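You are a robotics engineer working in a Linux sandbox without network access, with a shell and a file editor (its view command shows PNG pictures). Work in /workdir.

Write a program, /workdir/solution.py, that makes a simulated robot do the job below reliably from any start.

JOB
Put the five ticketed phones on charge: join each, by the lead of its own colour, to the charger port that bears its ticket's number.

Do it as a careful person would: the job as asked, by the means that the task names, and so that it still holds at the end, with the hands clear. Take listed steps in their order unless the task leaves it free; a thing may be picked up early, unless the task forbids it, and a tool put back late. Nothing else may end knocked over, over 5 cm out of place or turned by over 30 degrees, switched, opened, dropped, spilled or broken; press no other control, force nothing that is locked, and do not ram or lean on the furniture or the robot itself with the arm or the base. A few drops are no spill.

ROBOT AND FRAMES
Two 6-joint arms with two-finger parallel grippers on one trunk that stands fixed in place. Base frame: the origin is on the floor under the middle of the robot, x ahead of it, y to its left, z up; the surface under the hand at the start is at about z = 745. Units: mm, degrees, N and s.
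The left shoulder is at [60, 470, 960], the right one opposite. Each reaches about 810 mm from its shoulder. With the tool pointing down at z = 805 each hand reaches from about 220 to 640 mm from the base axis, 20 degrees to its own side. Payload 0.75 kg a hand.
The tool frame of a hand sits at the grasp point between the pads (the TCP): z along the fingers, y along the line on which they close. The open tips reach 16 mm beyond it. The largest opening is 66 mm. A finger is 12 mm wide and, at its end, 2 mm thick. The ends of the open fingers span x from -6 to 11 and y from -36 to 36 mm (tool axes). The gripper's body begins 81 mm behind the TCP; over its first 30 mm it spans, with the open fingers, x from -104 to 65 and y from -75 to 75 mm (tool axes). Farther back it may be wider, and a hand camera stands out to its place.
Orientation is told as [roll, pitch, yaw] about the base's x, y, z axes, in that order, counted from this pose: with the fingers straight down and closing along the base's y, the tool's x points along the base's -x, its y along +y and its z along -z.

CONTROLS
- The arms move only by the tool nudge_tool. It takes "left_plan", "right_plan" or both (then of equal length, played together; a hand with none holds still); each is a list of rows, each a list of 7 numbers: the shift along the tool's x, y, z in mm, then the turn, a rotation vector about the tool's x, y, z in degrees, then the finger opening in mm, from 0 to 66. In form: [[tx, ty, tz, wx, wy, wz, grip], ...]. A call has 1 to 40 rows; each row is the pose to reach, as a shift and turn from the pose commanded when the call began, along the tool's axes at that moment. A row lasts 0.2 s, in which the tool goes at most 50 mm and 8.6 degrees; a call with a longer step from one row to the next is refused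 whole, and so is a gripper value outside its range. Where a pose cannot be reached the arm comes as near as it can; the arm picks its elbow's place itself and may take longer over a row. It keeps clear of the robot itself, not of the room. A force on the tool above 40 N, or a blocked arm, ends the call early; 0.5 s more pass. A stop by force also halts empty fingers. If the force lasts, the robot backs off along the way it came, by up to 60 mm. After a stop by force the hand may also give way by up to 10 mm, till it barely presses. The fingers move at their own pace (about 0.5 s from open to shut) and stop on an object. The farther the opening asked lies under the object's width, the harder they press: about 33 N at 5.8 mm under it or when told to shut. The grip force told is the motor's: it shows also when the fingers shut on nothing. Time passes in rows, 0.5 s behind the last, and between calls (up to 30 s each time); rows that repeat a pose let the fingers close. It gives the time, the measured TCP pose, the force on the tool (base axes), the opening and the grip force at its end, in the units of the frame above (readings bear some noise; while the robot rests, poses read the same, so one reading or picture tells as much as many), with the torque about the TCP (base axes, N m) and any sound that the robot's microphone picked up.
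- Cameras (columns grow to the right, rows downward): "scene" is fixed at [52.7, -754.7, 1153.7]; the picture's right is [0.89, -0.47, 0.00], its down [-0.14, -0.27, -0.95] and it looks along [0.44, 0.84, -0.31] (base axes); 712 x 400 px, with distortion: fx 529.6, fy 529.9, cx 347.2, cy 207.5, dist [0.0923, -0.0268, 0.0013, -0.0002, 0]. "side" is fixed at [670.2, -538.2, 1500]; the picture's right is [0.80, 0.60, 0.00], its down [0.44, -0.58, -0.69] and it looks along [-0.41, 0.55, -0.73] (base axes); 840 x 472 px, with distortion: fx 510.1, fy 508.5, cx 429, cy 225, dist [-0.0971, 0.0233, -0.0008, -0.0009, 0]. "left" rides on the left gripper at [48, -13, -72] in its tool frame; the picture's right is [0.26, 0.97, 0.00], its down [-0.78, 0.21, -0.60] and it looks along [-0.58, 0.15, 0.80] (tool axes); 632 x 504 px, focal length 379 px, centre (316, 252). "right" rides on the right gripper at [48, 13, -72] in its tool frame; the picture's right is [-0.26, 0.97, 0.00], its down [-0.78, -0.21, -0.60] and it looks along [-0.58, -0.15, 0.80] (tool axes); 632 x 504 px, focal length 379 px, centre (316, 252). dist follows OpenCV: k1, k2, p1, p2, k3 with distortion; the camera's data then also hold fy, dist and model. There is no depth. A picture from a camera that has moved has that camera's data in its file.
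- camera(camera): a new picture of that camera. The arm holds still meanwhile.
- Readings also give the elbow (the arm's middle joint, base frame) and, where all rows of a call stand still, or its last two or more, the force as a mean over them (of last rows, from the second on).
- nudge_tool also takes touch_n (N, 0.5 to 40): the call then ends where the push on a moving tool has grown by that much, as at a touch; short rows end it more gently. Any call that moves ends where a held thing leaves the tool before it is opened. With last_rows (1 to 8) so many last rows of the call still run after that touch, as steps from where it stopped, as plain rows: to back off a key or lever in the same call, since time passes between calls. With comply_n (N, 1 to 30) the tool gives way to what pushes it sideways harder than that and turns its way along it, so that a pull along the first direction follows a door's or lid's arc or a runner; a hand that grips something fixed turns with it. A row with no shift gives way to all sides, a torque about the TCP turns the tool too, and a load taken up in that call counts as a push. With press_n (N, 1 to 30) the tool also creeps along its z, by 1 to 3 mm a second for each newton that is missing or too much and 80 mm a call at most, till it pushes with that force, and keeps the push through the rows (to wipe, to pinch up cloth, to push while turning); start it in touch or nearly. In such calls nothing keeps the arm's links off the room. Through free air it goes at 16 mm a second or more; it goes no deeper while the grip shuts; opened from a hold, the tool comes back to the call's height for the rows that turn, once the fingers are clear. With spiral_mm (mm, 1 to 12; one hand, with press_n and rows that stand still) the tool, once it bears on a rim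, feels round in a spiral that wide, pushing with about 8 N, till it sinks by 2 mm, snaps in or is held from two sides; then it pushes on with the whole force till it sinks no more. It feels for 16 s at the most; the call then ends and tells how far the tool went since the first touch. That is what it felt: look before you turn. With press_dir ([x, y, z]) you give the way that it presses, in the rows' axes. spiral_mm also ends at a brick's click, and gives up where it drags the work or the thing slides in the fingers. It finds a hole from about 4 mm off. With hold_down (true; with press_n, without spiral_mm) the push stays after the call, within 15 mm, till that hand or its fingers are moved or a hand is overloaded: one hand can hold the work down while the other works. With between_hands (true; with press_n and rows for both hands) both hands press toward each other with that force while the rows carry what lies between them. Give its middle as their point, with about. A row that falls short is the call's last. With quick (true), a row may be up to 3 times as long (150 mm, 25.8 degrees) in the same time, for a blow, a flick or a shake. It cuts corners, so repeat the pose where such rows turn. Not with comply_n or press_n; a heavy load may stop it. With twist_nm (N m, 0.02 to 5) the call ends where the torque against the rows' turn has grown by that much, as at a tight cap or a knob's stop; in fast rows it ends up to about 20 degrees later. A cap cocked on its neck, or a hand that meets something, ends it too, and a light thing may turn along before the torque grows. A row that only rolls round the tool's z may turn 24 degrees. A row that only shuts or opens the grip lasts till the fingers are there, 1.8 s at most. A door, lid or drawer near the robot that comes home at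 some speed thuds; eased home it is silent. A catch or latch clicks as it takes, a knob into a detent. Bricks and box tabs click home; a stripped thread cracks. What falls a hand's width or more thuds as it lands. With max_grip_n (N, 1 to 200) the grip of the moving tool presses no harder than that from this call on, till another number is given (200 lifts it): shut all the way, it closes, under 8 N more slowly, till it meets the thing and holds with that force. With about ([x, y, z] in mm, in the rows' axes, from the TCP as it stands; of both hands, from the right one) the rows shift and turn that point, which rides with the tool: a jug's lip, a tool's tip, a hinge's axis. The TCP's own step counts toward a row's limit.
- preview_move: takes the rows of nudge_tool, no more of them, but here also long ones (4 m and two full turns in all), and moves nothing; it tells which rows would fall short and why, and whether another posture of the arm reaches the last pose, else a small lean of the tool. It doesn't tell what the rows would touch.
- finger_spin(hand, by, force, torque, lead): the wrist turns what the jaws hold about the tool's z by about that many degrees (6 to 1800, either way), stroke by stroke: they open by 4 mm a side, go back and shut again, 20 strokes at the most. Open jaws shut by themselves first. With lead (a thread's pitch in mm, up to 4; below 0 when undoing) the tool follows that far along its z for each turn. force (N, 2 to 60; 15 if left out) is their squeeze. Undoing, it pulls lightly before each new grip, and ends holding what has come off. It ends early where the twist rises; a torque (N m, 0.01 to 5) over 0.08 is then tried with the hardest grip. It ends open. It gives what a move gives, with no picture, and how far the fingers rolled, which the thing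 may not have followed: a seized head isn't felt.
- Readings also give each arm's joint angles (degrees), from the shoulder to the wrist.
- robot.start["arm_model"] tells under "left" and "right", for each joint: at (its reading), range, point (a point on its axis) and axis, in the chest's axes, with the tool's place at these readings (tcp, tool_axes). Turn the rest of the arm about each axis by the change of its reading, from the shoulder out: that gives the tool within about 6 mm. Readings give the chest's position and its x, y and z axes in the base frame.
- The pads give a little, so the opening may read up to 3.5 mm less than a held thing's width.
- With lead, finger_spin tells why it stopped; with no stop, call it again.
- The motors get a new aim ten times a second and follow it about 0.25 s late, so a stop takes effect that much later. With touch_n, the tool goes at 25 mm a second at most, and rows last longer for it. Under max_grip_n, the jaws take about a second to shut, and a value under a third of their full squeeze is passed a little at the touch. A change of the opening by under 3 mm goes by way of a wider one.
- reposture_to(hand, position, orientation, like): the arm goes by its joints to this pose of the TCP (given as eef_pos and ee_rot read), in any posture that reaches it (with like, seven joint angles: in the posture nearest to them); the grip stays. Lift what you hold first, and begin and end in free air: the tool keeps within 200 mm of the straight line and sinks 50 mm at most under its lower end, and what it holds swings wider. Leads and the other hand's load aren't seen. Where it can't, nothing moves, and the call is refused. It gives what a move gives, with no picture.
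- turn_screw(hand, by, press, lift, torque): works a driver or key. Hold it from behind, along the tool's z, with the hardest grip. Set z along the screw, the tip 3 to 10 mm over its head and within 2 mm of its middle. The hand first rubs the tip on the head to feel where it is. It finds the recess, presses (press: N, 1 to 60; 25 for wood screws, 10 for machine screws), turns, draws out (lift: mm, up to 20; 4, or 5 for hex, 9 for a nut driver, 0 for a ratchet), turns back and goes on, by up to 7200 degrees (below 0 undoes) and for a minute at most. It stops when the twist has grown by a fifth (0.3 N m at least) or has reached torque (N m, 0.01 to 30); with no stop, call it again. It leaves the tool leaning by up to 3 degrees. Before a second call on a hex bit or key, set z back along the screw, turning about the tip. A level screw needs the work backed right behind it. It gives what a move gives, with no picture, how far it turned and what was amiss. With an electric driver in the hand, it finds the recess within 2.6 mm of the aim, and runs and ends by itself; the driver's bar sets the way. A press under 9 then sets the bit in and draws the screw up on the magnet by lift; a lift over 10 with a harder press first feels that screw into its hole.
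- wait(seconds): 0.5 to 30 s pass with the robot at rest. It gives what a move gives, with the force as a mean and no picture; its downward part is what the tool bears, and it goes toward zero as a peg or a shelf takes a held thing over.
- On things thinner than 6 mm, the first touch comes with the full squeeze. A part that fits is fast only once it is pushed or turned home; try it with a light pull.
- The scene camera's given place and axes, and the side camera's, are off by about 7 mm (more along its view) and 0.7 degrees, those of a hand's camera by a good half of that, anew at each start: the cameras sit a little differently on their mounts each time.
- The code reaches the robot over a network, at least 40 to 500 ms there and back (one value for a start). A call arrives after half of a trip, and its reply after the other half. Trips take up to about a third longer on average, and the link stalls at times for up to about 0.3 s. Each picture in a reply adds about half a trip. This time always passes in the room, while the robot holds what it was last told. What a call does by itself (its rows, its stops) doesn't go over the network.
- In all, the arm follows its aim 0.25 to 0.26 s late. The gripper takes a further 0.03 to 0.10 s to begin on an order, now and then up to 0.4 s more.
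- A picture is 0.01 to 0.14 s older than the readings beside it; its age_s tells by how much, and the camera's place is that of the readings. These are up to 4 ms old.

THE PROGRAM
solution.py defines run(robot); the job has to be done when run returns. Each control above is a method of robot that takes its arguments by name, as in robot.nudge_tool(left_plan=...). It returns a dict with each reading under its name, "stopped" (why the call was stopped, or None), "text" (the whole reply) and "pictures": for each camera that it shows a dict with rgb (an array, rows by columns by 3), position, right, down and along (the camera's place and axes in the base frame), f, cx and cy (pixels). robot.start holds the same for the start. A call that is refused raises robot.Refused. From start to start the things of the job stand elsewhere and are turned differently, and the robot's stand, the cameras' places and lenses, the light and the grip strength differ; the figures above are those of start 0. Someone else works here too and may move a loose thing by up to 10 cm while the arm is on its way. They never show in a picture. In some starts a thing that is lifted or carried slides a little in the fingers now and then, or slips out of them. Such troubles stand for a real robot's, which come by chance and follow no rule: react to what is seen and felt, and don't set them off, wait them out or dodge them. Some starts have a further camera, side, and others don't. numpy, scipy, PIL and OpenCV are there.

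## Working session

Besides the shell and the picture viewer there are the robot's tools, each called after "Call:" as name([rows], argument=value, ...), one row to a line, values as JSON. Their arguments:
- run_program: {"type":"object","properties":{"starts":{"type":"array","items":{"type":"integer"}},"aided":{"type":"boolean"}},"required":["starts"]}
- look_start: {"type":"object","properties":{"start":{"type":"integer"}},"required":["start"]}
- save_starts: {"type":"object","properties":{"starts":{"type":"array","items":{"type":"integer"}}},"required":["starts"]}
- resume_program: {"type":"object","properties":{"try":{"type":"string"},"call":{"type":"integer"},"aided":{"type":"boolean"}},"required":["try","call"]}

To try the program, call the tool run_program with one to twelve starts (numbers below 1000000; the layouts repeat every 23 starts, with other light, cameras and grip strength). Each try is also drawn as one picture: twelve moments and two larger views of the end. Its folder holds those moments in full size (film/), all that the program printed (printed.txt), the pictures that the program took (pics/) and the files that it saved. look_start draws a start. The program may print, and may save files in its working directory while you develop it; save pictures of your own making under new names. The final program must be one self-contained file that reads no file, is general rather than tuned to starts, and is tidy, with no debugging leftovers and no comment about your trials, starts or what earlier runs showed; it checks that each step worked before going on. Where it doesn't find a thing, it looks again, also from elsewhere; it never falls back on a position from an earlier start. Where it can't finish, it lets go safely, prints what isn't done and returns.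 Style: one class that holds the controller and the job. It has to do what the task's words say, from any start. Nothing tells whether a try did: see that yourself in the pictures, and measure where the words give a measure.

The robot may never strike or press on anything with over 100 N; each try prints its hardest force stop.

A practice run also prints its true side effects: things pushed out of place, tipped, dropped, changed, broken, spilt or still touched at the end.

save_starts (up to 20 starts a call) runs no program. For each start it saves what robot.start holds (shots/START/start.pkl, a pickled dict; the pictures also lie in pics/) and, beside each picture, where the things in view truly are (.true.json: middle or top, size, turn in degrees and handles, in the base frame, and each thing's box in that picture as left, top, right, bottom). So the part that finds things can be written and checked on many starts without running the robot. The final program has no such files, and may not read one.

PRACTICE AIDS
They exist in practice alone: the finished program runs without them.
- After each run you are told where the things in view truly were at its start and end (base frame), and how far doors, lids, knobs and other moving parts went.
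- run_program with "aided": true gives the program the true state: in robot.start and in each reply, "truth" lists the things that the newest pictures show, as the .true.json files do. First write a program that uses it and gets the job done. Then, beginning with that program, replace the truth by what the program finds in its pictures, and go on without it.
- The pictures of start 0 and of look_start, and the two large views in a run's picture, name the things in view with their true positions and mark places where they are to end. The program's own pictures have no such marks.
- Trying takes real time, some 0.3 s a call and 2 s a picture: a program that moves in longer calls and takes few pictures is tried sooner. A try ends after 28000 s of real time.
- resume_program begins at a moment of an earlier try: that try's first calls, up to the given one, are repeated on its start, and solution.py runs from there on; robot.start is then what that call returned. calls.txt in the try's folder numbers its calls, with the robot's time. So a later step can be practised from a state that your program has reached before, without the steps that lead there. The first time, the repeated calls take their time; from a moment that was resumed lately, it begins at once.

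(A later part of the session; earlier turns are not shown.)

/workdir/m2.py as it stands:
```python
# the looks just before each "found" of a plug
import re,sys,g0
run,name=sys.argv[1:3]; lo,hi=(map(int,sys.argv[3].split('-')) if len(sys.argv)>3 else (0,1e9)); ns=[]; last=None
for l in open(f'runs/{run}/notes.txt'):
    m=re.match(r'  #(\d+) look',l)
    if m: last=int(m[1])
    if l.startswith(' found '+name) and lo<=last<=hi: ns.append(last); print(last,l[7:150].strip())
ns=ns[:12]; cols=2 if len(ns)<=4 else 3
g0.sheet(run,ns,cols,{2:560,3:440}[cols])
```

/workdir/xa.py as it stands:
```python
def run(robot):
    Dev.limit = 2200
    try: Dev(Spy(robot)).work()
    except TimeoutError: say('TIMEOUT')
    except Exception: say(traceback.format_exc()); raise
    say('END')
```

View /workdir/tmp/m.png

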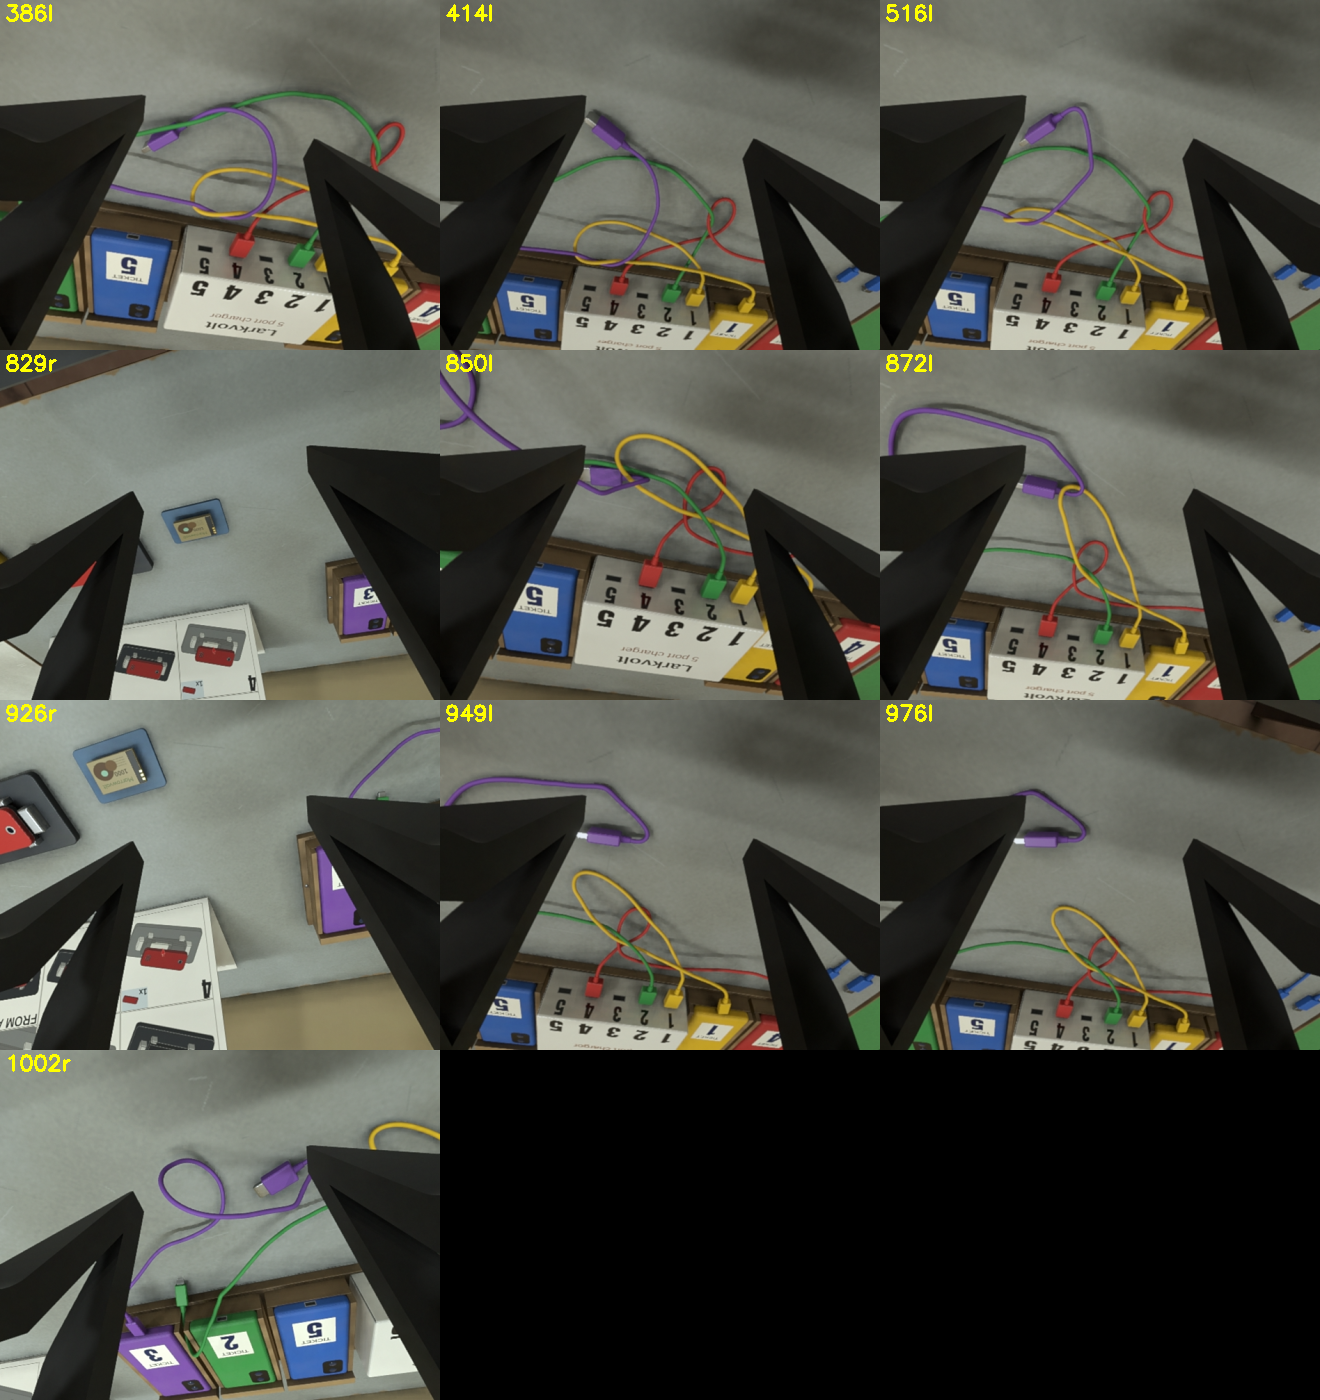

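```bash
cd /workdir && grep -E "ORDER|SURVEY" runs/018_start22/notes.txt runs/018_start15/notes.txt runs/018_start12/notes.txt runs/018_start16/notes.txt -h | sed 's/TRUE.*//; s/  */ /g' | grep ORDER; python m2.py 018_start22 "large purple" 400-830
```

```text
ORDER ['large red', 'small red', 'small green', 'large green', 'large yellow', 'small yellow', 'small purple', 'large purple', 'small blue', 'large blue']
ORDER ['large red', 'small red', 'small green', 'large green', 'large yellow', 'small yellow', 'small purple', 'large purple', 'small blue', 'large blue']
ORDER ['large red', 'small red', 'small green', 'large green', 'large yellow', 'small yellow', 'small purple', 'large purple', 'small blue', 'large blue']
ORDER ['small green', 'large green', 'large red', 'small red', 'large yellow', 'small yellow', 'small purple', 'large purple', 'small blue', 'large blue']
433 large purple [  -9.2 -162.1    1.8] [  0.7  17.3 -29.7] TRUE [ -10.1 -162.8    4. ] yaw -35.0 tilt 90 z[0. 9.]
451 large purple [-226.4 -205.7    4.2] [  -0.     1.  -144.8] TRUE [-227.5 -205.4    6. ] yaw 220.0 tilt 76 z[-2. 15.]
474 large purple [-243.   -92.6   10.1] [  -2.1   -9.7 -143.1] TRUE [-245.6  -95.3    9. ] yaw 219.0 tilt 90 z[ 0. 19.]
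489 large purple [-230.7 -112.6    4. ] [  -0.3   18.4 -141.9] TRUE [-234.1 -112.6    9. ] yaw 213.0 tilt 90 z[ 0. 19.]
512 large purple [-229.   -79.5    7.9] [  89.3    2.  -122.9] TRUE [-220.5  -65.8    8. ] yaw 58.0 tilt 90 z[ 0. 17.]
538 large purple [-237.4 -118.8    8.2] [  90.3   -0.4 -102.2] TRUE [-234.2 -102.7    9. ] yaw 78.0 tilt 90 z[ 0. 17.]
564 large purple [-106.8  -86.9    8.8] [  91.5   -0.9 -120.2] TRUE [-99.8 -71.7   9. ] yaw 60.0 tilt 90 z[ 0. 18.]
588 large purple [-228.6  -67.1    7.5] [  89.2    2.6 -124.3] TRUE [-219.   -53.2    8. ] yaw 54.0 tilt 90 z[ 0. 17.]
639 large purple [-209.3 -126.     8.4] [ 90.   0. -97.] TRUE [-205.6 -109.6   10. ] yaw 87.0 tilt 90 z[ 0. 19.]
665 large purple [-193.5 -152.2    9.6] [ 91.   -5.2 -77.9] TRUE [-197.9 -135.8   10. ] yaw 103.0 tilt 90 z[ 0. 19.]
796 large purple [ -62.6 -104.7    7.5] [  89.4    1.4 -126.3] TRUE [ -61.2 -104.8    8. ] yaw 248.0 tilt 90 z[ 0. 17.]
825 large purple [-82.9 -41.9  11.6] [  0.2  -4.2 155.7] TRUE [-70.6 -43.8  16. ] yaw 8.0 tilt 44 z[-3. 35.]
830 large purple [-84.4 -41.2  13.2] [ -0.5  -3.  149.3] TRUE [-70.6 -43.8  16. ] yaw 8.0 tilt 44 z[-3. 35.]
```

View /workdir/tmp/m.png

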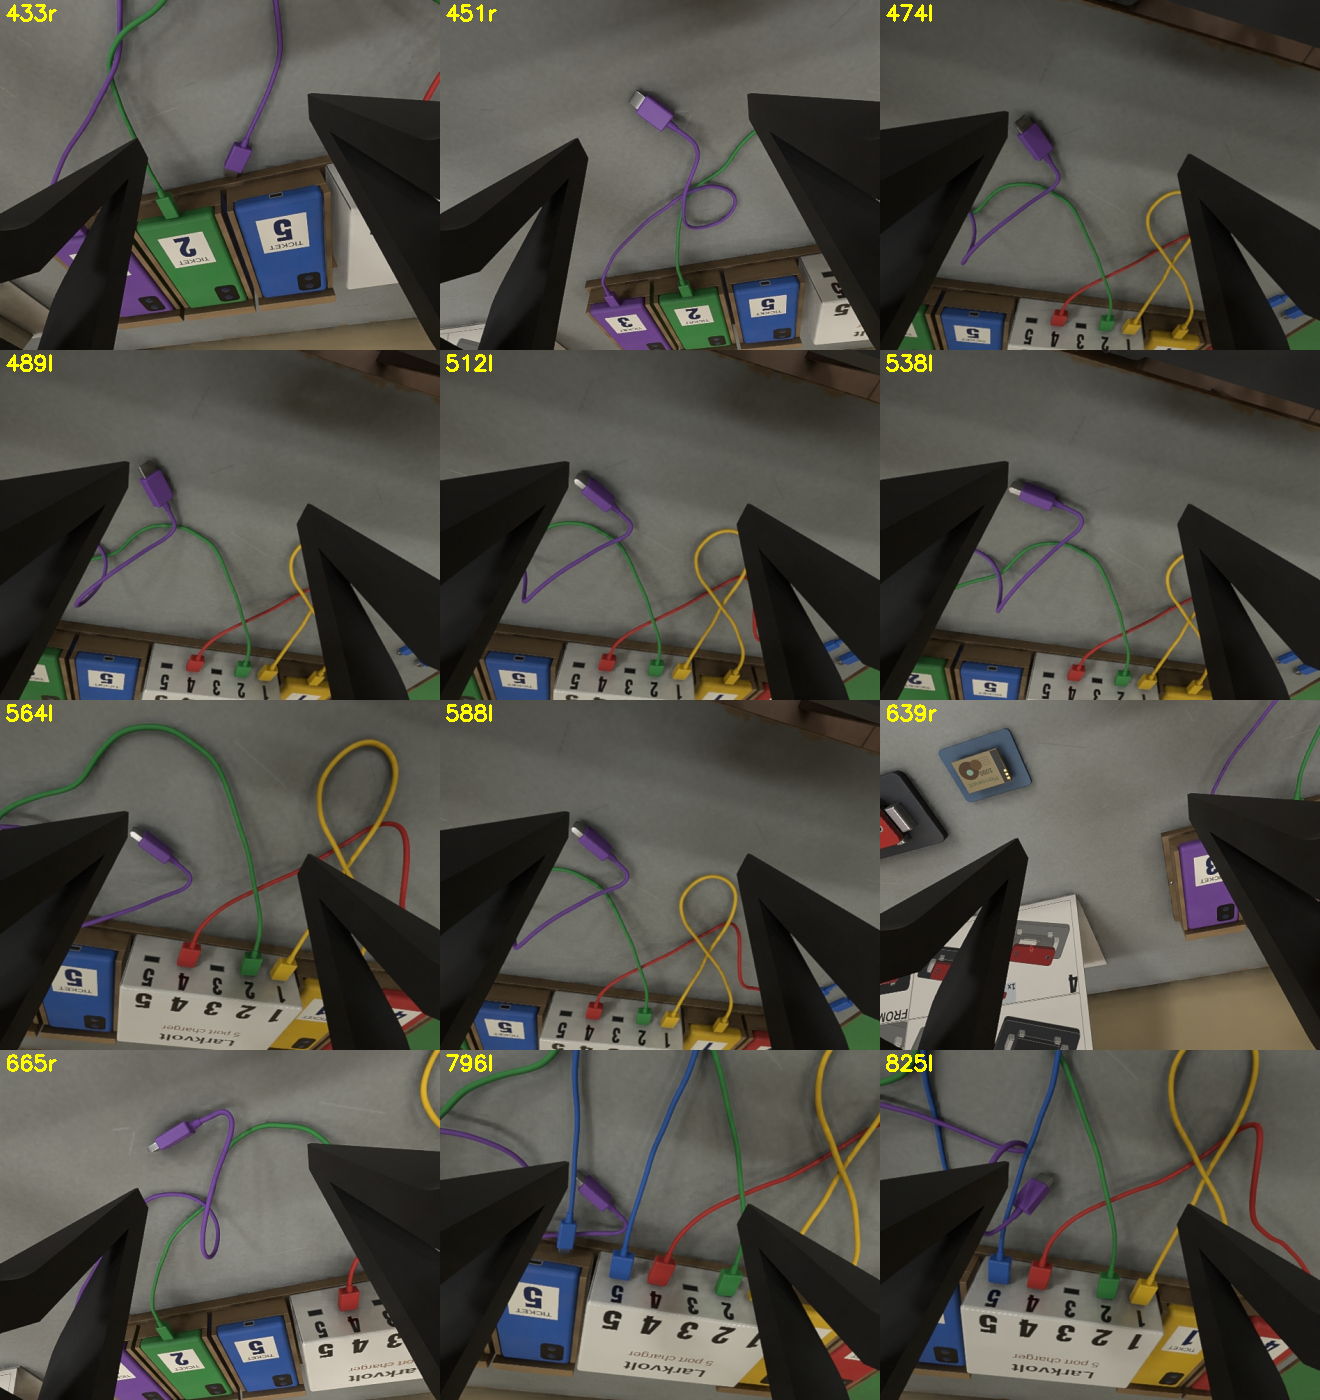

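```bash
cd /workdir && wc -l src/*.py dev.py xa.py mk.sh && cat src/a_head.py
```

```text
  413 src/a_head.py
  269 src/b_arm.py
  155 src/c_sight.py
  216 src/d_things.py
  447 src/e_job.py
  105 dev.py
    6 xa.py
    2 mk.sh
 1613 total
"""Joins each ticketed phone, by the lead of its colour, to the charger port of its number.

Lengths are in mm. Places are told in the rack's frame: its origin lies on the table under the
middle of the charger's front, x points into the ports, y to the left and z up. A plug's frame
lies where its nose leaves its body, with x along the nose. Poses are 4 x 4 matrices.
"""
import contextlib
import itertools
from types import SimpleNamespace

import cv2
import numpy as np
from scipy.optimize import linear_sum_assignment
from scipy.spatial.transform import Rotation

DEG = np.pi / 180

# The rack: five phone bays beside a charger with five ports.
BAYS = (-310, -220, -130, 130, 220)
PORTS = (-62, -31, 0, 31, 62)
HOLE_HEIGHT = 40.0
CHARGER = ((1, -80, 0), (108, 80, 67))
PHONE = (152, 78, 14)

# The plugs: the body's length, width and height, the nose's, the radius of the body's edges, and how far
# (degrees) a hand may be canted sideways at their holes.
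PLUGS = {
    "large": SimpleNamespace(body=(25.9, 16.7, 8.75), nose=(9.0, 12.0, 4.5), rounding=1.5, cant=25),
    "small": SimpleNamespace(body=(23.8, 12.2, 7.7), nose=(6.3, 8.3, 2.5), rounding=1.25, cant=40),
}
SLEEVE, CABLE = 3.3, 2.25  # radii
GRAZING = 0.12  # a face seen at a flatter angle mirrors the room and loses its colour

# The arms: the joints that move, how far each hangs off its command, and how much of it friction swallows.
JOINTS = [0, 1, 3, 4, 5, 6]
SAG = np.array([0.0, -1.35, -0.45, -0.2, 0.0, 0.1]) * DEG
FRICTION = np.array([0.32, 0.83, 0.5, 0, 0, 0]) * DEG
STIFFNESS = np.array([130, 265, 200, 70, 90, 10]) * 1000.0  # N mm per radian
SMALLEST_STEP = 0.02 * DEG
FINGERTIP = np.array([[9.3, 0, 16.4], [-0.4, 0, 16.4]])
TIPS = np.array([4, 0, 16])
FINGER_HULL = np.r_[FINGERTIP, FINGERTIP + (0, 2, 0), [[22.7, 30.5, -50], [-28.2, 7.6, -60]]]
GRIPPER_BODY = np.array(list(itertools.product((-104, 65), (-75, 75), (-81, -111))))
WRIST, REACH = np.array([0, 0, -200, 1.0]), 588.0  # the wrist in the tool's frame, and how far it gets from the shoulder
PAD_GIVE = 0.7
ELBOW, WRIST_BEND, LEAST_BEND = 2, 4, 25 * DEG  # two of the joints, and how far the elbow stays bent
# How far the joints keep from their limits: in a plan, in a plan to plug in, and on the way.
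AMPLE, SCANT, BARE = 3 * DEG, 1.5 * DEG, 0.3 * DEG

# What is estimated for each arm, and how far each part may lie off at first.
OFFSETS, MOUNT, RACK, SLACK = slice(0, 6), slice(6, 12), slice(12, 16), slice(16, 22)
SLACK_SPREAD = np.array([0.25 * DEG] * 3 + [0.8] * 3)
FIRST_SPREAD = np.r_[[2.5 * DEG] * 6, [0.3 * DEG] * 3, [3.5] * 3, 25, 90, 5, 1.5 * DEG, SLACK_SPREAD]

# Picture channels in which edges are sought, and the classes of a picture's pixels.
LOW, HIGH, WARMTH, CHROMA, TINT = range(5)
DARK, GREY, WOOD, PAINT, OTHER = range(5)
DIMNESS = 0.2  # added to a pixel's brightness before its chroma is divided by it, so that grain is not taken for colour

# The map of the table has one cell per mm; a cell holds the number of a lead or one of these.
MAP_CORNER, MAP_SHAPE = np.array([-430, -470]), (428, 940)
SEAM, FREE, UNSEEN = 5, 6, 7  # a seam is where the colours of two leads run together
LAYERS = (4, 11, 18, 26, 34, 42, 50)  # the heights at which plugs are sought

TRAVEL_HEIGHT, NEAR_LOOK, WIDE_LOOK = 105.0, 125.0, 230.0
OVER_CABLES = 57.0  # no cable hangs as high as this
ROOM = (-225, -35)  # the strip of the table, between the robot and the rack, in which the hands work freely
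SLACK_SPAN = 330.0  # the two ends of a lead may lie this far apart without one dragging the other
TURNS, TURNS_IN_A_ROW = 80, 10

# How a plug may have shifted in the fingers: pitch (degrees), along and up.
HELD_GUESSES = ((0, 0, 0), (0, -5, 0), (0, 5, 0), (0, 0, -4), (-15, 0, 0), (15, 0, 0), (0, 0, 4), (-35, 0, 0), (35, 0, 0),
                (-15, -6, -4), (15, -6, -4))

# Where a nose is tried in turn, to the left of its hole's middle and above it.
FEELING = ((0, 0), (0, 0), (0, -0.8), (0, 0.8), (0.8, 0), (-0.8, 0))
ENTERED = 2.8  # a nose that has got this deep is in its hole
PUSH_FEELING, PUSH_HOME = 9.0, 24.0  # newtons


def frame(turn=(0, 0, 0), shift=(0, 0, 0)):
    """The pose of a rotation vector (radians) and a shift."""
    pose = np.eye(4)
    pose[:3, :3] = cv2.Rodrigues(np.array(turn, float))[0]
    pose[:3, 3] = shift
    return pose


def twist(pose):
    """A pose's rotation vector and shift, in one row."""
    return np.r_[Rotation.from_matrix(pose[:3, :3]).as_rotvec(), pose[:3, 3]]


def nudged(pose, change):
    return pose @ frame(change[:3], change[3:])


def shifted(pose, shift):
    return frame(shift=shift) @ pose


def raised(pose):
    return shifted(pose, (0, 0, max(0, TRAVEL_HEIGHT - pose[2, 3])))


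def inverse(pose):
    return np.linalg.inv(pose)


def carry(pose, points):
    return np.asarray(points, float) @ pose[:3, :3].T + pose[:3, 3]


def hand_pose(place, roll=0.0, pitch=0.0, yaw=0.0):
    """A tool pose, with the angles (degrees) counted from the fingers pointing straight down."""
    pose = frame(shift=place)
    pose[:3, :3] = Rotation.from_euler("xyz", [roll, pitch, yaw], degrees=True).as_matrix() * [-1, 1, -1]
    return pose


def heading(pose):
    return np.arctan2(pose[1, 0], pose[0, 0])


def angles_of(pose):
    return Rotation.from_matrix(pose[:3, :3]).as_euler("xyz", degrees=True)


def level(pose):
    return frame((0, 0, heading(pose)), pose[:3, 3])


def level_poses(x, y, yaw):
    """Poses on the table, from arrays of their places and headings (degrees)."""
    poses = np.tile(np.eye(4), (len(x), 1, 1))
    poses[:, :3, :3], poses[:, :2, 3] = Rotation.from_euler("z", yaw[:, None], degrees=True).as_matrix(), np.c_[x, y]
    return poses


def unit(vectors):
    return vectors / (np.linalg.norm(vectors, axis=-1, keepdims=True) + 1e-9)


def grid(*axes):
    return np.array(list(itertools.product(*axes)), float)


def project(view, camera, points):
    local = (points - camera[:3, 3]) @ camera[:3, :3]
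    return local[..., :2] / np.maximum(local[..., 2:], 1.0) * view.focal + view.centre


def sample(image, pixels, outside=0):
    """The image's values at a two-dimensional array of pixels."""
    way = cv2.INTER_NEAREST if image.dtype == np.uint8 else cv2.INTER_LINEAR
    return cv2.remap(image, np.clip(pixels, -9, 9999).astype(np.float32), None, way, borderValue=outside)


def corners(ends, width, height):
    """The corners of a box that lies along the x axis."""
    return np.array(list(itertools.product(ends, (-width / 2, width / 2), (-height / 2, height / 2))))


def fill(image, view, camera, points, value):
    """Paints the pixels that the hull of some points takes up."""
    if ((points - camera[:3, 3]) @ camera[:3, 2]).min() > 15:
        cv2.fillConvexPoly(image, cv2.convexHull(np.int32(np.round(project(view, camera, points)))), value)
    return image


def blocked(eye, points, low, high):
    """Which points a box hides from the eye."""
    rays = points - eye
    rays[np.abs(rays) < 1e-6] = 1e-6
    near, far = (np.array(low) - eye) / rays, (np.array(high) - eye) / rays
    enter, leave = np.minimum(near, far).max(1), np.maximum(near, far).min(1)
    return (enter < leave) & (enter < 0.999) & (leave > 0)


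def slope(function, at, steps):
    """A function's value and its derivatives."""
    value = function(at)
    return value, np.array([(function(at + step) - value) / step.sum() for step in np.diag(steps)]).T


def edges_of(segments):
    """Points along straight edges.

    A segment is: its two ends, the side on which the channel's value is higher, the normal of the
    face that must be in sight, the channel, the number of points and the radius of its rounding.
    """
    rows = []
    for start, end, higher, face, channel, count, radius in segments:
        start, span = np.array(start, float), np.subtract(end, start)
        rows += [(start + span * (k + 0.5) / count, unit(span), higher, face, channel, radius) for k in range(count)]
    names = ("point", "tangent", "higher", "face", "channel", "radius")
    return SimpleNamespace(**{name: np.array(column) for name, column in zip(names, zip(*rows))})


def rack_edges(eye, taken):
    """The rack's sharp edges as seen from the eye, without the holes in which a plug sits."""
    front, up, segments = (-1, 0, 0), (0, 0, 1), []

    def rectangle(middle, first, second, face, sign, channel, counts):
        middle, first, second = np.array([middle, first, second], float)
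        for (along, across), count in zip(((first, second), (second, first)), counts):
            for side in (middle - across, middle + across):
                higher = sign * unit(side - middle)
                segments.append((side - 0.7 * along, side + 0.7 * along, higher, face, channel, count, 0))

    def closely(y):
        return (8, 6) if np.linalg.norm(eye - (0, y, HOLE_HEIGHT)) < 160 else (4, 2)

    for y in set(PORTS) - taken:
        rectangle((0, y, HOLE_HEIGHT), (0, 6.74, 0), (0, 0, 2.94), front, 1, LOW, closely(y))
    for y in set(BAYS) - taken:
        rectangle((0, y, HOLE_HEIGHT), (0, 4.64, 0), (0, 0, 1.64), front, 1, HIGH, closely(y))
    for y in BAYS:
        rectangle((41.4, y, 47), (0, 21.22, 0), (23.33, 0, 0), up, -1, LOW, (5, 5))
    for y, side in itertools.product(BAYS, (-1, 1)):
        segments.append(((4.16, y + side * 10, 36.97), (4.16, y + side * 30, 36.97), (1, 0, 1), front, CHROMA, 4, 2.9))
        if y + side * 90 in BAYS:
            gap = y + side * 42.32
            segments.append(((4.54, gap, 17), (4.54, gap, 31), (0, -side, 0), front, HIGH, 3, 0))
    for side in (-1, 1):
        if eye[1] * side < 78:
            y = side * 79.93
            segments.append(((3.2, y, 19), (3.2, y, 45), (0, -side, 0), front, LOW, 5, 3.1))
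            segments.append(((10, y, 66.85), (100, y, 66.85), (0, -side, 0), up, LOW, 6, 3.1))
    segments.append(((3.06, -76, 15.7), (3.06, 76, 15.7), (1, 0, 1), front, LOW, 16, 3.1))
    segments.append(((106.9, -76, 66.85), (106.9, 76, 66.85), (-1, 0, -1), up, LOW, 8, 3.1))
    segments.append(((0.67, -350, 0.48), (0.67, 260, 0.48), (1, 0, 1), front, WARMTH, 60, 0))
    edges = edges_of(segments)
    edges.shown = (np.sum(unit(eye - edges.point) * edges.face, 1) > 0.15) & ~blocked(eye, edges.point, *CHARGER)
    return edges


def rack_patches():
    """Points on the rack's faces, and the class of colour that each shows."""
    patches = []
    for y in BAYS:
        patches += [(x, y + side, 47, PAINT) for x in (8, 75, 95) for side in (-25, 0, 25)]
        patches += [(x, y + side, 47, PAINT) for x in (22, 40, 58) for side in (-29, 29)]
        patches += [(x, y + side, 47, GREY) for x in (22, 40, 58) for side in (-17, 17)]
        for z, kind in ((40, PAINT), (27, WOOD), (15, WOOD)):
            patches += [(0, y + side, z, kind) for side in (-25, -12, 12, 25)]
    for y in np.linspace(-77, 77, 11):
        patches += [(1, y, 18, GREY), (1, y, 29, GREY), (100, y, 68, GREY), (45, y, 68, GREY)]
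    for y in PORTS:
        patches += [(0, y + side, 40, DARK if abs(side) < 5 else GREY) for side in (-11, -4, 0, 4, 11)]
    for y in np.linspace(-340, 250, 40):
        patches += [(-1, y, 5, WOOD), (-7, y, 0, GREY)]
    patches = np.array(patches)
    return patches[:, :3], patches[:, 3].astype(int)


def finger_edges(width):
    """The outline of the open fingers, in the tool's frame."""
    segments = []
    for side in (-1, 1):
        for start, end, higher, count in (((7.8, 0.03, 16.49), (1.2, -0.1, 16.2), (0, -1, 0.3), 8),
                                          ((-2.72, 0.54, 10), (-17.28, 4.59, -30), (-1, -1, 0), 16),
                                          ((10.15, 3.89, 12), (15.05, 14.35, -12.3), (1, 0.3, 0.8), 16)):
            start, end = np.add([start, end], (0, width / 2, 0)) * (1, side, 1)
            segments.append((start, end, np.multiply(higher, (1, side, 1)), (0, 0, 0), HIGH, count, 0))
    edges = edges_of(segments)
    edges.shown = np.ones(len(edges.point), bool)
    return edges


def plug_edges(eye, size, in_hand=None, opening=0):
    """The outline of a plug's coloured body as seen from the eye, in the plug's frame."""
    length, nose = size.body[0], np.array(size.nose)
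    middle, half = np.array([-length / 2, 0, 0]), np.array(size.body) / 2 - size.rounding
    segments = []
    for along, first, second in ((0, 1, 2), (1, 2, 0), (2, 0, 1)):
        span = np.eye(3)[along] * half[along]
        for signs in itertools.product((-1, 1), repeat=2):
            out = np.zeros(3)
            out[[first, second]] = signs
            corner = middle + out * half
            facing = unit(eye - corner) * out - GRAZING
            if facing[first] * facing[second] < 0:
                segments.append((corner - span, corner + span, -out, out, TINT, int(half[along] * 1.2), size.rounding))
    edges = edges_of(segments)
    rim = edges.point + unit(edges.face) * size.rounding
    edges.shown = ~blocked(eye, rim, nose * (0, -0.55, -0.55), nose * (1, 0.55, 0.55))
    beyond = rim + unit(rim - eye) * 30
    edges.shown &= ~blocked(eye, beyond, (-length - 30, -SLEEVE, -SLEEVE), (-length, SLEEVE, SLEEVE))
    if in_hand is not None:
        for side in (-1, 1):
            inner, outer = side * (opening / 2 + 0.1), side * 30
            edges.shown &= ~blocked(carry(in_hand, eye), carry(in_hand, rim), (-6, inner, -60), (12, outer, 17))
    return edges


def half_span(size, directions):
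    """Half the thickness of a plug's body in directions that lie across it."""
    return np.abs(directions[..., 1:]) @ (np.array(size.body[1:]) / 2 - size.rounding) + size.rounding


def plug_stencil(size, rays):
    """Points round a plug's middle, just inside and outside its outline as seen along each ray, and their weights.

    A row tells a point by its place along the plug, the end that it goes with, and its place across the plug, in
    half widths and in mm. The weight is above zero where the lead's colour should show.
    """
    end = size.body[0] / 2
    along = np.linspace(2 - end, end - 2, 7)
    groups = (([(x, 0, side, -1.3 * side) for x in along for side in (-1, 1)], 0.2),
              ([(side * (end - 1.8), side, y, 0) for y in (-0.75, -0.25, 0.25, 0.75) for side in (-1, 1)], 0.12),
              ([(x, 0, 0, 0) for x in along], 0.1),
              ([(x, 0, side, 1.8 * side) for x in along for side in (-1, 1)], -0.2),
              ([(end + x, 1, 0, y) for x in (1.8, 4, 7) for y in (-3, -1, 1, 3)], -0.18),
              ([(-end - x, -1, 0, side * 5.5) for x in (2, 5) for side in (-1, 1)], -0.08),
              ([(-end - x, -1, 0, 0) for x in (2, 4, 7, 10)], 0.12))
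    x, ends, sides, y, weights = np.array([(*row, weight / len(group)) for group, weight in groups for row in group]).T
    across = unit(np.cross(rays, (1, 0, 0)))
    slant = np.minimum(np.abs(rays[:, 0]) / np.hypot(rays[:, 1], rays[:, 2]), 1.5)
    overhang = (half_span(size, np.cross(across, (1, 0, 0))) - 0.5) * slant
    points = (y + np.outer(half_span(size, across), sides))[..., None] * across[:, None]
    points[..., 0] = x + np.outer(overhang, ends)
    return points, weights


def layer(view, height, cell=1):
    """What a picture shows of the loose leads, drawn as a map at some height."""
    to_table = np.array([[0, cell, MAP_CORNER[0]], [cell, 0, MAP_CORNER[1]], [0, 0, height], [0, 0, 1]])
    to_pixels = np.array([[view.focal, 0, view.centre[0], 0], [0, view.focal, view.centre[1], 0], [0, 0, 1, 0]])
    return cv2.warpPerspective(view.loose, to_pixels @ inverse(view.camera) @ to_table,
                               (MAP_SHAPE[1] // cell, MAP_SHAPE[0] // cell),
                               flags=cv2.INTER_NEAREST | cv2.WARP_INVERSE_MAP, borderValue=UNSEEN)


def cells(points):
    """Points on the table as pixels of its map."""
    return (np.asarray(points)[..., :2] - MAP_CORNER)[..., ::-1]


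def middle_of(plug_pose):
    return carry(plug_pose, (-12, 0, 0))


def apart(plug_pose, other):
    return np.hypot(*(middle_of(plug_pose) - middle_of(other))[:2])


def same_place(plug_pose, other):
    return apart(plug_pose, other) < 8 and plug_pose[:3, 0] @ other[:3, 0] > 0.95


def resting_height(size, turns):
    """The height of a plug's middle when it lies on the table, turned in these ways."""
    return half_span(size, turns[..., 2, :]) + 10 * np.abs(turns[..., 2, 0])


def footing(plug):
    """A level frame in which to grip a loose plug, and the plug's width and height in it."""
    pose = frame((0, 0, heading(plug.pose)), middle_of(plug.pose)) @ frame(shift=(12, 0, 0))
    width, height = 2 * half_span(plug.size, pose[:3, 1:3].T @ plug.pose[:3, :3])
    pose[2, 3] = max(height / 2, pose[2, 3] - 2)
    return pose, width, height


def cant_of(grip):
    """How far (degrees) a tool pose, given in a plug's frame, is canted about the plug's axis."""
    return (np.arctan2(grip[2, 1], grip[1, 1]) / DEG + 90) % 180 - 90


def fit_to_plug_in(plug):
    """Whether a held plug sits in the fingers so that the hand can take it into its hole."""
    grip = inverse(plug.in_hand)
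    return 0.15 < grip[0, 2] < 0.8 and abs(cant_of(grip)) < plug.size.cant and carry(grip, FINGERTIP)[:, 0].max() < -2


def laying_poses(plug, opening):
    """Tool poses, in the frame of a spot on the table, in which a held plug is laid down; the flattest come first."""
    cant = cant_of(inverse(plug.in_hand))
    upright = frame((-cant * DEG, 0, 0)) @ inverse(plug.in_hand)
    lean = np.arctan2(upright[0, 2], -upright[2, 2]) / DEG
    upright = frame((0, (lean - np.clip(lean, -30, 40)) * DEG, 0)) @ upright
    cants = [np.clip(cant, -most, most) for most in (40, 20, 0)]
    if abs(cant) > 75:
        cants.insert(plug.turns % 2, -cants[0])
    for cant in cants:
        grip = frame((cant * DEG, 0, 0)) @ upright
        body = carry(grip @ plug.in_hand, corners((-plug.size.body[0], 0), *plug.size.body[1:]))
        yield shifted(grip, (0, 0, -min(body[:, 2].min() - 0.5, carry(grip, finger_points(opening))[:, 2].min() - 1.5)))


def nose_tip(plug):
    """The tip of a held plug's nose, in the tool's frame."""
    return carry(plug.in_hand, (plug.size.nose[0], 0, 0))


def seat_of(plug, gap=None):
    """A plug's pose in its hole, or with the tip of its nose that far before it."""
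    return frame(shift=(0 if gap is None else -gap - plug.size.nose[0], plug.hole, HOLE_HEIGHT))


def grip_on(height, lean, behind, reverse=False):
    """The tool's pose in the frame of a lying thing of that height, with the pads that far behind its origin."""
    pose = hand_pose((0, 0, 0), pitch=lean, yaw=180 * reverse)
    pose[2, 3] = min(2.0, height - 4) - height / 2 - carry(pose, FINGERTIP)[:, 2].min()
    pad = carry(pose, (4, 0, 0))
    pose[0, 3] = -behind - pad[0] - pose[0, 2] * (1.5 - pad[2]) / pose[2, 2]
    return pose


def finger_points(opening):
    """Points along the edges of both fingers, in the tool's frame."""
    edges = np.linspace(FINGER_HULL[:4], FINGER_HULL[[4, 5, 4, 5]], 8).reshape(-1, 3) + (0, opening / 2, 0)
    return np.r_[edges, edges * (1, -1, 1)]
```

```bash
cd /workdir && cat src/b_arm.py
```

```text
class ChargingJob:
    """The controller of both arms, their sight, and the job."""

    def __init__(self, robot):
        self.robot = robot
        self.arms = [self.new_arm("left", 1), self.new_arm("right", -1)]
        self.random = np.random.default_rng(0)
        self.leads, self.plugs, self.views = [], [], []
        self.snapped = self.popped = False
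        self.troubles = (RuntimeError, robot.Refused)
        self.table = np.full(MAP_SHAPE, UNSEEN, np.uint8)

    # ------------------------------------------------------------------ the arms

    def new_arm(self, name, side):
        start = self.robot.start
        model, chest = start["arm_model"][name], frame(shift=start["chest position"])
        chest[:3, :3] = Rotation.from_matrix(np.transpose(start["chest axes"])).as_matrix()
        home = frame(shift=model["tcp"])
        home[:3, :3] = Rotation.from_matrix(np.transpose(model["tool_axes"])).as_matrix()
        state = np.zeros(len(FIRST_SPREAD))
        state[RACK] = 525, 80, 745, 0
        arm = SimpleNamespace(
            name=name, side=side, home=chest @ home, rest=np.array(model["at"])[JOINTS] * DEG,
            axes=unit(np.array(model["axis"])[JOINTS]) @ chest[:3, :3].T,
            pivots=carry(chest, np.array(model["point"])[JOINTS]), limits=np.array(model["range"])[JOINTS].T * DEG,
            state=state, covariance=np.diag(FIRST_SPREAD ** 2), white=None, held=None, grip=66.0,
            parked=False, located=False)
        arm.limits[0, ELBOW] = LEAST_BEND
        arm.mount = inverse(arm.home) @ self.camera_reading(start["pictures"][name])
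        arm.joints = arm.last_seen = arm.rest
        self.take_readings(arm, start)
        arm.command = arm.joints + self.softness(arm, arm.joints)[0]
        return arm

    @staticmethod
    def camera_reading(picture):
        pose = frame(shift=picture["position"])
        pose[:3, :3] = Rotation.from_matrix(np.transpose([picture[k] for k in ("right", "down", "along")])).as_matrix()
        return pose

    @staticmethod
    def forward(arm, joints):
        """The tool's pose in the base frame, and how it turns and shifts with each joint."""
        pose, axes, pivots = np.eye(4), [], []
        for axis, pivot, angle in zip(arm.axes, arm.pivots, joints - arm.rest):
            axes.append(pose[:3, :3] @ axis)
            pivots.append(carry(pose, pivot))
            turn = frame(axis * angle)
            turn[:3, 3] = pivot - turn[:3, :3] @ pivot
            pose = pose @ turn
        pose = pose @ arm.home
        return pose, np.c_[axes, np.cross(axes, pose[:3, 3] - pivots)].T

    def backward(self, arm, goal, joints):
        """The joint angles near the given ones that put the tool at a pose in the base frame, and the miss."""
        weights = np.array([200, 200, 200, 1, 1, 1])
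        for _ in range(40):
            pose, jacobian = self.forward(arm, joints)
            miss = np.r_[twist(goal @ inverse(pose))[:3], goal[:3, 3] - pose[:3, 3]] * weights
            if np.abs(miss).max() < 0.01:
                break
            jacobian = jacobian * weights[:, None]
            step = np.linalg.solve(jacobian.T @ jacobian + 20 * np.eye(6), jacobian.T @ miss)
            joints = joints + step / max(1, np.abs(step).max() / 0.3)
        return joints, np.linalg.norm(miss)

    def take_readings(self, arm, reply):
        reading = hand_pose(reply[arm.name + "_eef_pos"], *reply[arm.name + "_ee_rot"])
        arm.joints = self.backward(arm, reading, np.array(reply[arm.name + "_joint angles"])[JOINTS] * DEG)[0]
        arm.width = reply[arm.name + "_gripper_width"]
        arm.force, arm.torque = np.array(reply[arm.name + "_wrist_force"]), np.array(reply[arm.name + "_torque"])

    @staticmethod
    def rack(state):
        """The rack's pose in the base frame."""
        return frame((0, 0, state[RACK][3]), state[RACK][:3])

    def tool(self, arm, state=None):
        """Where the tool truly is."""
        state = arm.state if state is None else state
        return nudged(inverse(self.rack(state)) @ self.forward(arm, arm.joints + state[OFFSETS])[0], state[SLACK])

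    def mount(self, arm, state=None):
        """Where the camera truly sits on the tool."""
        return nudged(arm.mount, (arm.state if state is None else state)[MOUNT])

    def camera(self, arm, state=None):
        return self.tool(arm, state) @ self.mount(arm, state)

    def joints_for(self, arm, pose, near, margin):
        """The joint readings at which the tool truly has a pose, or None if it is out of reach."""
        offsets = arm.state[OFFSETS]
        goal = self.rack(arm.state) @ pose @ inverse(nudged(np.eye(4), arm.state[SLACK]))
        joints, miss = self.backward(arm, goal, near + offsets)
        joints = joints - offsets
        inside = np.all((joints > arm.limits[0] + margin) & (joints < arm.limits[1] - margin))
        return joints if miss < 0.5 and inside else None

    def route(self, arm, goals, stride, margin=BARE, leeway=40, start=None):
        """Joint readings along straight lines through the goals, or None if they leave the arm's reach.

        Where a line lies just out of reach, it is drawn in toward the shoulder, by the leeway at the most.
        """
        here, joints = start or (self.tool(arm), arm.joints)
        path, shoulder = [], carry(inverse(self.rack(arm.state)), arm.pivots[1])
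        for goal in goals:
            change = twist(inverse(here) @ goal)
            count = int(max(np.linalg.norm(change[3:]) / stride, np.linalg.norm(change[:3]) / (6 * DEG))) + 1
            for part in np.arange(1, count + 1) / count:
                pose = nudged(here, change * part)
                inward = unit((shoulder - (pose @ WRIST)[:3]) * (1, 1, 0))
                tries = (self.joints_for(arm, shifted(pose, inward * way), joints, margin) for way in range(0, leeway + 1, 2))
                joints = next((each for each in tries if each is not None), None)
                if joints is None:
                    return None
                path.append(joints)
            here = goal
        return path

    def softness(self, arm, joints):
        """The sag and the friction of each joint; the shoulder's grow with the arm's reach."""
        wrist, load = self.forward(arm, joints)[0] @ WRIST, np.ones(6)
        load[1] = np.hypot(*(wrist[:2] - arm.pivots[1][:2])) / 500
        return SAG * load, FRICTION * load

    def move(self, arm, *goals, stride=30.0, grip=None):
        """Takes the tool along straight lines through the goals."""
        path = self.route(arm, goals, stride)
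        if path is None:
            raise RuntimeError(f"the {arm.name} hand cannot reach that far")
        if grip is not None:
            arm.grip = float(grip)
        self.glide(arm, path)

    def glide(self, arm, path):
        """Runs through joint readings, and eases to a halt."""
        path = [arm.joints, *path]
        while np.abs(path[-1] - path[-2])[:3].max() > 0.5 * DEG:
            path.insert(-1, 0.45 * path[-2] + 0.55 * path[-1])
        for piece in np.array_split(path[1:], len(path) // 30 + 1):
            self.follow(arm, piece)

    def follow(self, arm, path):
        """Runs through joint readings; each joint is sent beyond its aim by what its friction swallows."""
        before = reached = arm.joints
        play = arm.command - before - self.softness(arm, before)[0]
        commands, way, run = [arm.command], np.zeros(6), np.zeros(6)
        for aim in path:
            step = np.where(np.abs(aim - reached) > SMALLEST_STEP, aim - reached, 0)
            run = np.where(step * way < 0, 0, run) + np.abs(step)
            reached, way = reached + step, np.where(step != 0, np.sign(step), way)
            sag, friction = self.softness(arm, aim)
            beyond = np.maximum(friction - 0.08 * DEG, way * play) * (FRICTION > 0)
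            commands.append(np.where(way != 0, reached + sag + way * beyond, arm.command))
        self.send(arm, commands[1:])
        sag, friction = self.softness(arm, arm.joints)
        went = arm.joints - before
        play = np.clip(commands[-1] - arm.joints - sag, -friction - 0.4 * DEG, friction + 0.4 * DEG)
        sliding = (run > 0.5 * DEG) | (went * way > 0.1 * DEG)
        arm.command = arm.joints + sag + np.where(sliding & (FRICTION > 0), way * friction, play)

    def send(self, arm, commands):
        """Sends the motors through a list of aims, as rows of shifts and turns."""
        poses = [self.forward(arm, command)[0] for command in (arm.command, *commands)]
        rows = []
        for last, pose in zip(poses, poses[1:]):
            change = twist(inverse(last) @ pose)
            count = int(max(np.linalg.norm(change[3:]) / 49, np.linalg.norm(change[:3]) / (8.4 * DEG))) + 1
            for part in np.arange(1, count + 1) / count:
                row = twist(inverse(poses[0]) @ nudged(last, change * part))
                rows.append([*row[3:].tolist(), *(row[:3] / DEG).tolist(), arm.grip])
        arm.command = commands[-1]
        self.nudge(arm, (rows + rows[-1:])[-40:])

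    def leverage(self, arm, point):
        """Where a point that rides with the tool is, and how it shifts with each joint."""
        at, shift = slope(lambda state: carry(self.tool(arm, state), point), arm.state, FIRST_SPREAD * 1e-3)
        return at, shift[:, OFFSETS]

    def trim(self, arm, point, place):
        """A small step of the three large joints that takes a point, which rides with the tool, to a place."""
        at, shift = self.leverage(arm, point)
        step = np.linalg.solve(shift[:, :3], place - at)
        self.follow(arm, [arm.joints + np.r_[step / max(1, np.abs(step).max() / (3 * DEG)), 0, 0, 0]])

    def settle(self, arm, goal, tolerance):
        """Trims the fingertips to their place in a pose; gives how far they stay above it.

        The tolerance tells how far they may lie off: along, across, above and below.
        """
        place = carry(goal, TIPS)
        for count in range(4):
            along, across, up = (carry(self.tool(arm), TIPS) - place) @ level(goal)[:3, :3]
            if count == 3 or np.all(np.less((abs(along), abs(across), up, -up), tolerance)) or (count and arm.force[2] > 6):
                break
            self.trim(arm, TIPS, place + (0, 0, up if -tolerance[3] < up < 0 else 0))
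        if max(abs(along), abs(across)) > 7:
            raise RuntimeError(f"the {arm.name} hand did not get to its place")
        return up

    def nudge(self, arm, rows):
        reply = self.robot.nudge_tool(**{arm.name + "_plan": rows})
        for each in self.arms:
            self.take_readings(each, reply)
        self.listen(reply)
        if reply["stopped"]:
            arm.command = arm.joints + self.softness(arm, arm.joints)[0]
            raise RuntimeError(f"the {arm.name} hand was stopped: {reply['stopped']}")

    def listen(self, reply):
        self.snapped |= "snap" in reply["text"]
        self.popped |= "pop" in reply["text"]

    def set_grip(self, arm, width):
        arm.grip = float(width)
        self.nudge(arm, [[0, 0, 0, 0, 0, 0, arm.grip]] * 2)

    # ------------------------------------------------------------------ getting about

    def from_base(self, arm, place, **angles):
        return hand_pose(np.subtract(place, arm.state[RACK][:3]), **angles)

    def ready_pose(self, arm):
        return self.from_base(arm, (360, 220 * arm.side, 900))

    def spare_reach(self, arm, poses):
        """About how much farther the arm could stretch than it has to for some poses."""
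        wrists = (self.rack(arm.state) @ poses @ WRIST)[..., :3]
        return REACH - np.linalg.norm(wrists - arm.pivots[1], axis=-1)

    def ease(self, arm, pose, margin=AMPLE):
        """How far (degrees) the wrist stays from lying straight on its way down to a pose; 0 if out of reach."""
        if self.spare_reach(arm, pose) < -15:
            return 0
        ready = self.ready_pose(arm)
        path = self.route(arm, (raised(pose), pose), 60, margin, 0, (ready, self.joints_for(arm, ready, arm.rest, 0)))
        return 0 if path is None else max(np.min(path, 0)[WRIST_BEND] / DEG, 0)

    def has_room(self, pose, opening):
        """Whether a hand at this pose stays clear of the rack and of the plugs in it."""
        x, y, z = carry(pose, np.r_[finger_points(opening), GRIPPER_BODY]).T
        hits = (x > -2) & (z < np.where(np.abs(y) < CHARGER[1][1] + 10, CHARGER[1][2], HOLE_HEIGHT + PHONE[2]) + 5)
        for plug in self.plugs:
            hits |= plug.seated & (x > -38) & (np.abs(y - plug.hole) < 14) & (z < HOLE_HEIGHT + 9)
        return not hits.any()

    def travel(self, arm, goal, grip=None):
        """Goes up, across and down to a pose, with the other hand out of the way."""
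        self.park(self.arms[arm is self.arms[0]])
        arm.parked = False
        here, there = raised(self.tool(arm)), raised(goal)
        halfway = hand_pose((here + there)[:3, 3] / 2, yaw=-30 * arm.side)
        for detour, bend in (([], 5), ([halfway], 2), ([self.ready_pose(arm)], 0)):
            path = self.route(arm, (here, *detour, there, goal), 60)
            if path is not None and np.min(path, 0)[WRIST_BEND] > bend * DEG:
                break
        self.move(arm, here, *detour, there, goal, stride=20 if arm.held else 35, grip=grip)

    def park(self, arm):
        """Lifts a hand and takes it aside by its joints, which works from any posture."""
        if not arm.parked:
            up = self.route(arm, [raised(self.tool(arm))], 40) or [arm.joints - (0, 10 * DEG, 0, 0, 0, 0)]
            aside = self.joints_for(arm, self.from_base(arm, (320, 370 * arm.side, 960)), arm.rest, 0)
            count = int(np.max(np.abs(aside - up[-1]) / DEG / (3, 3, 4, 5, 5, 5))) + 2
            self.glide(arm, [*up[:-1], *np.linspace(up[-1], aside, count)])
            arm.parked = True
```

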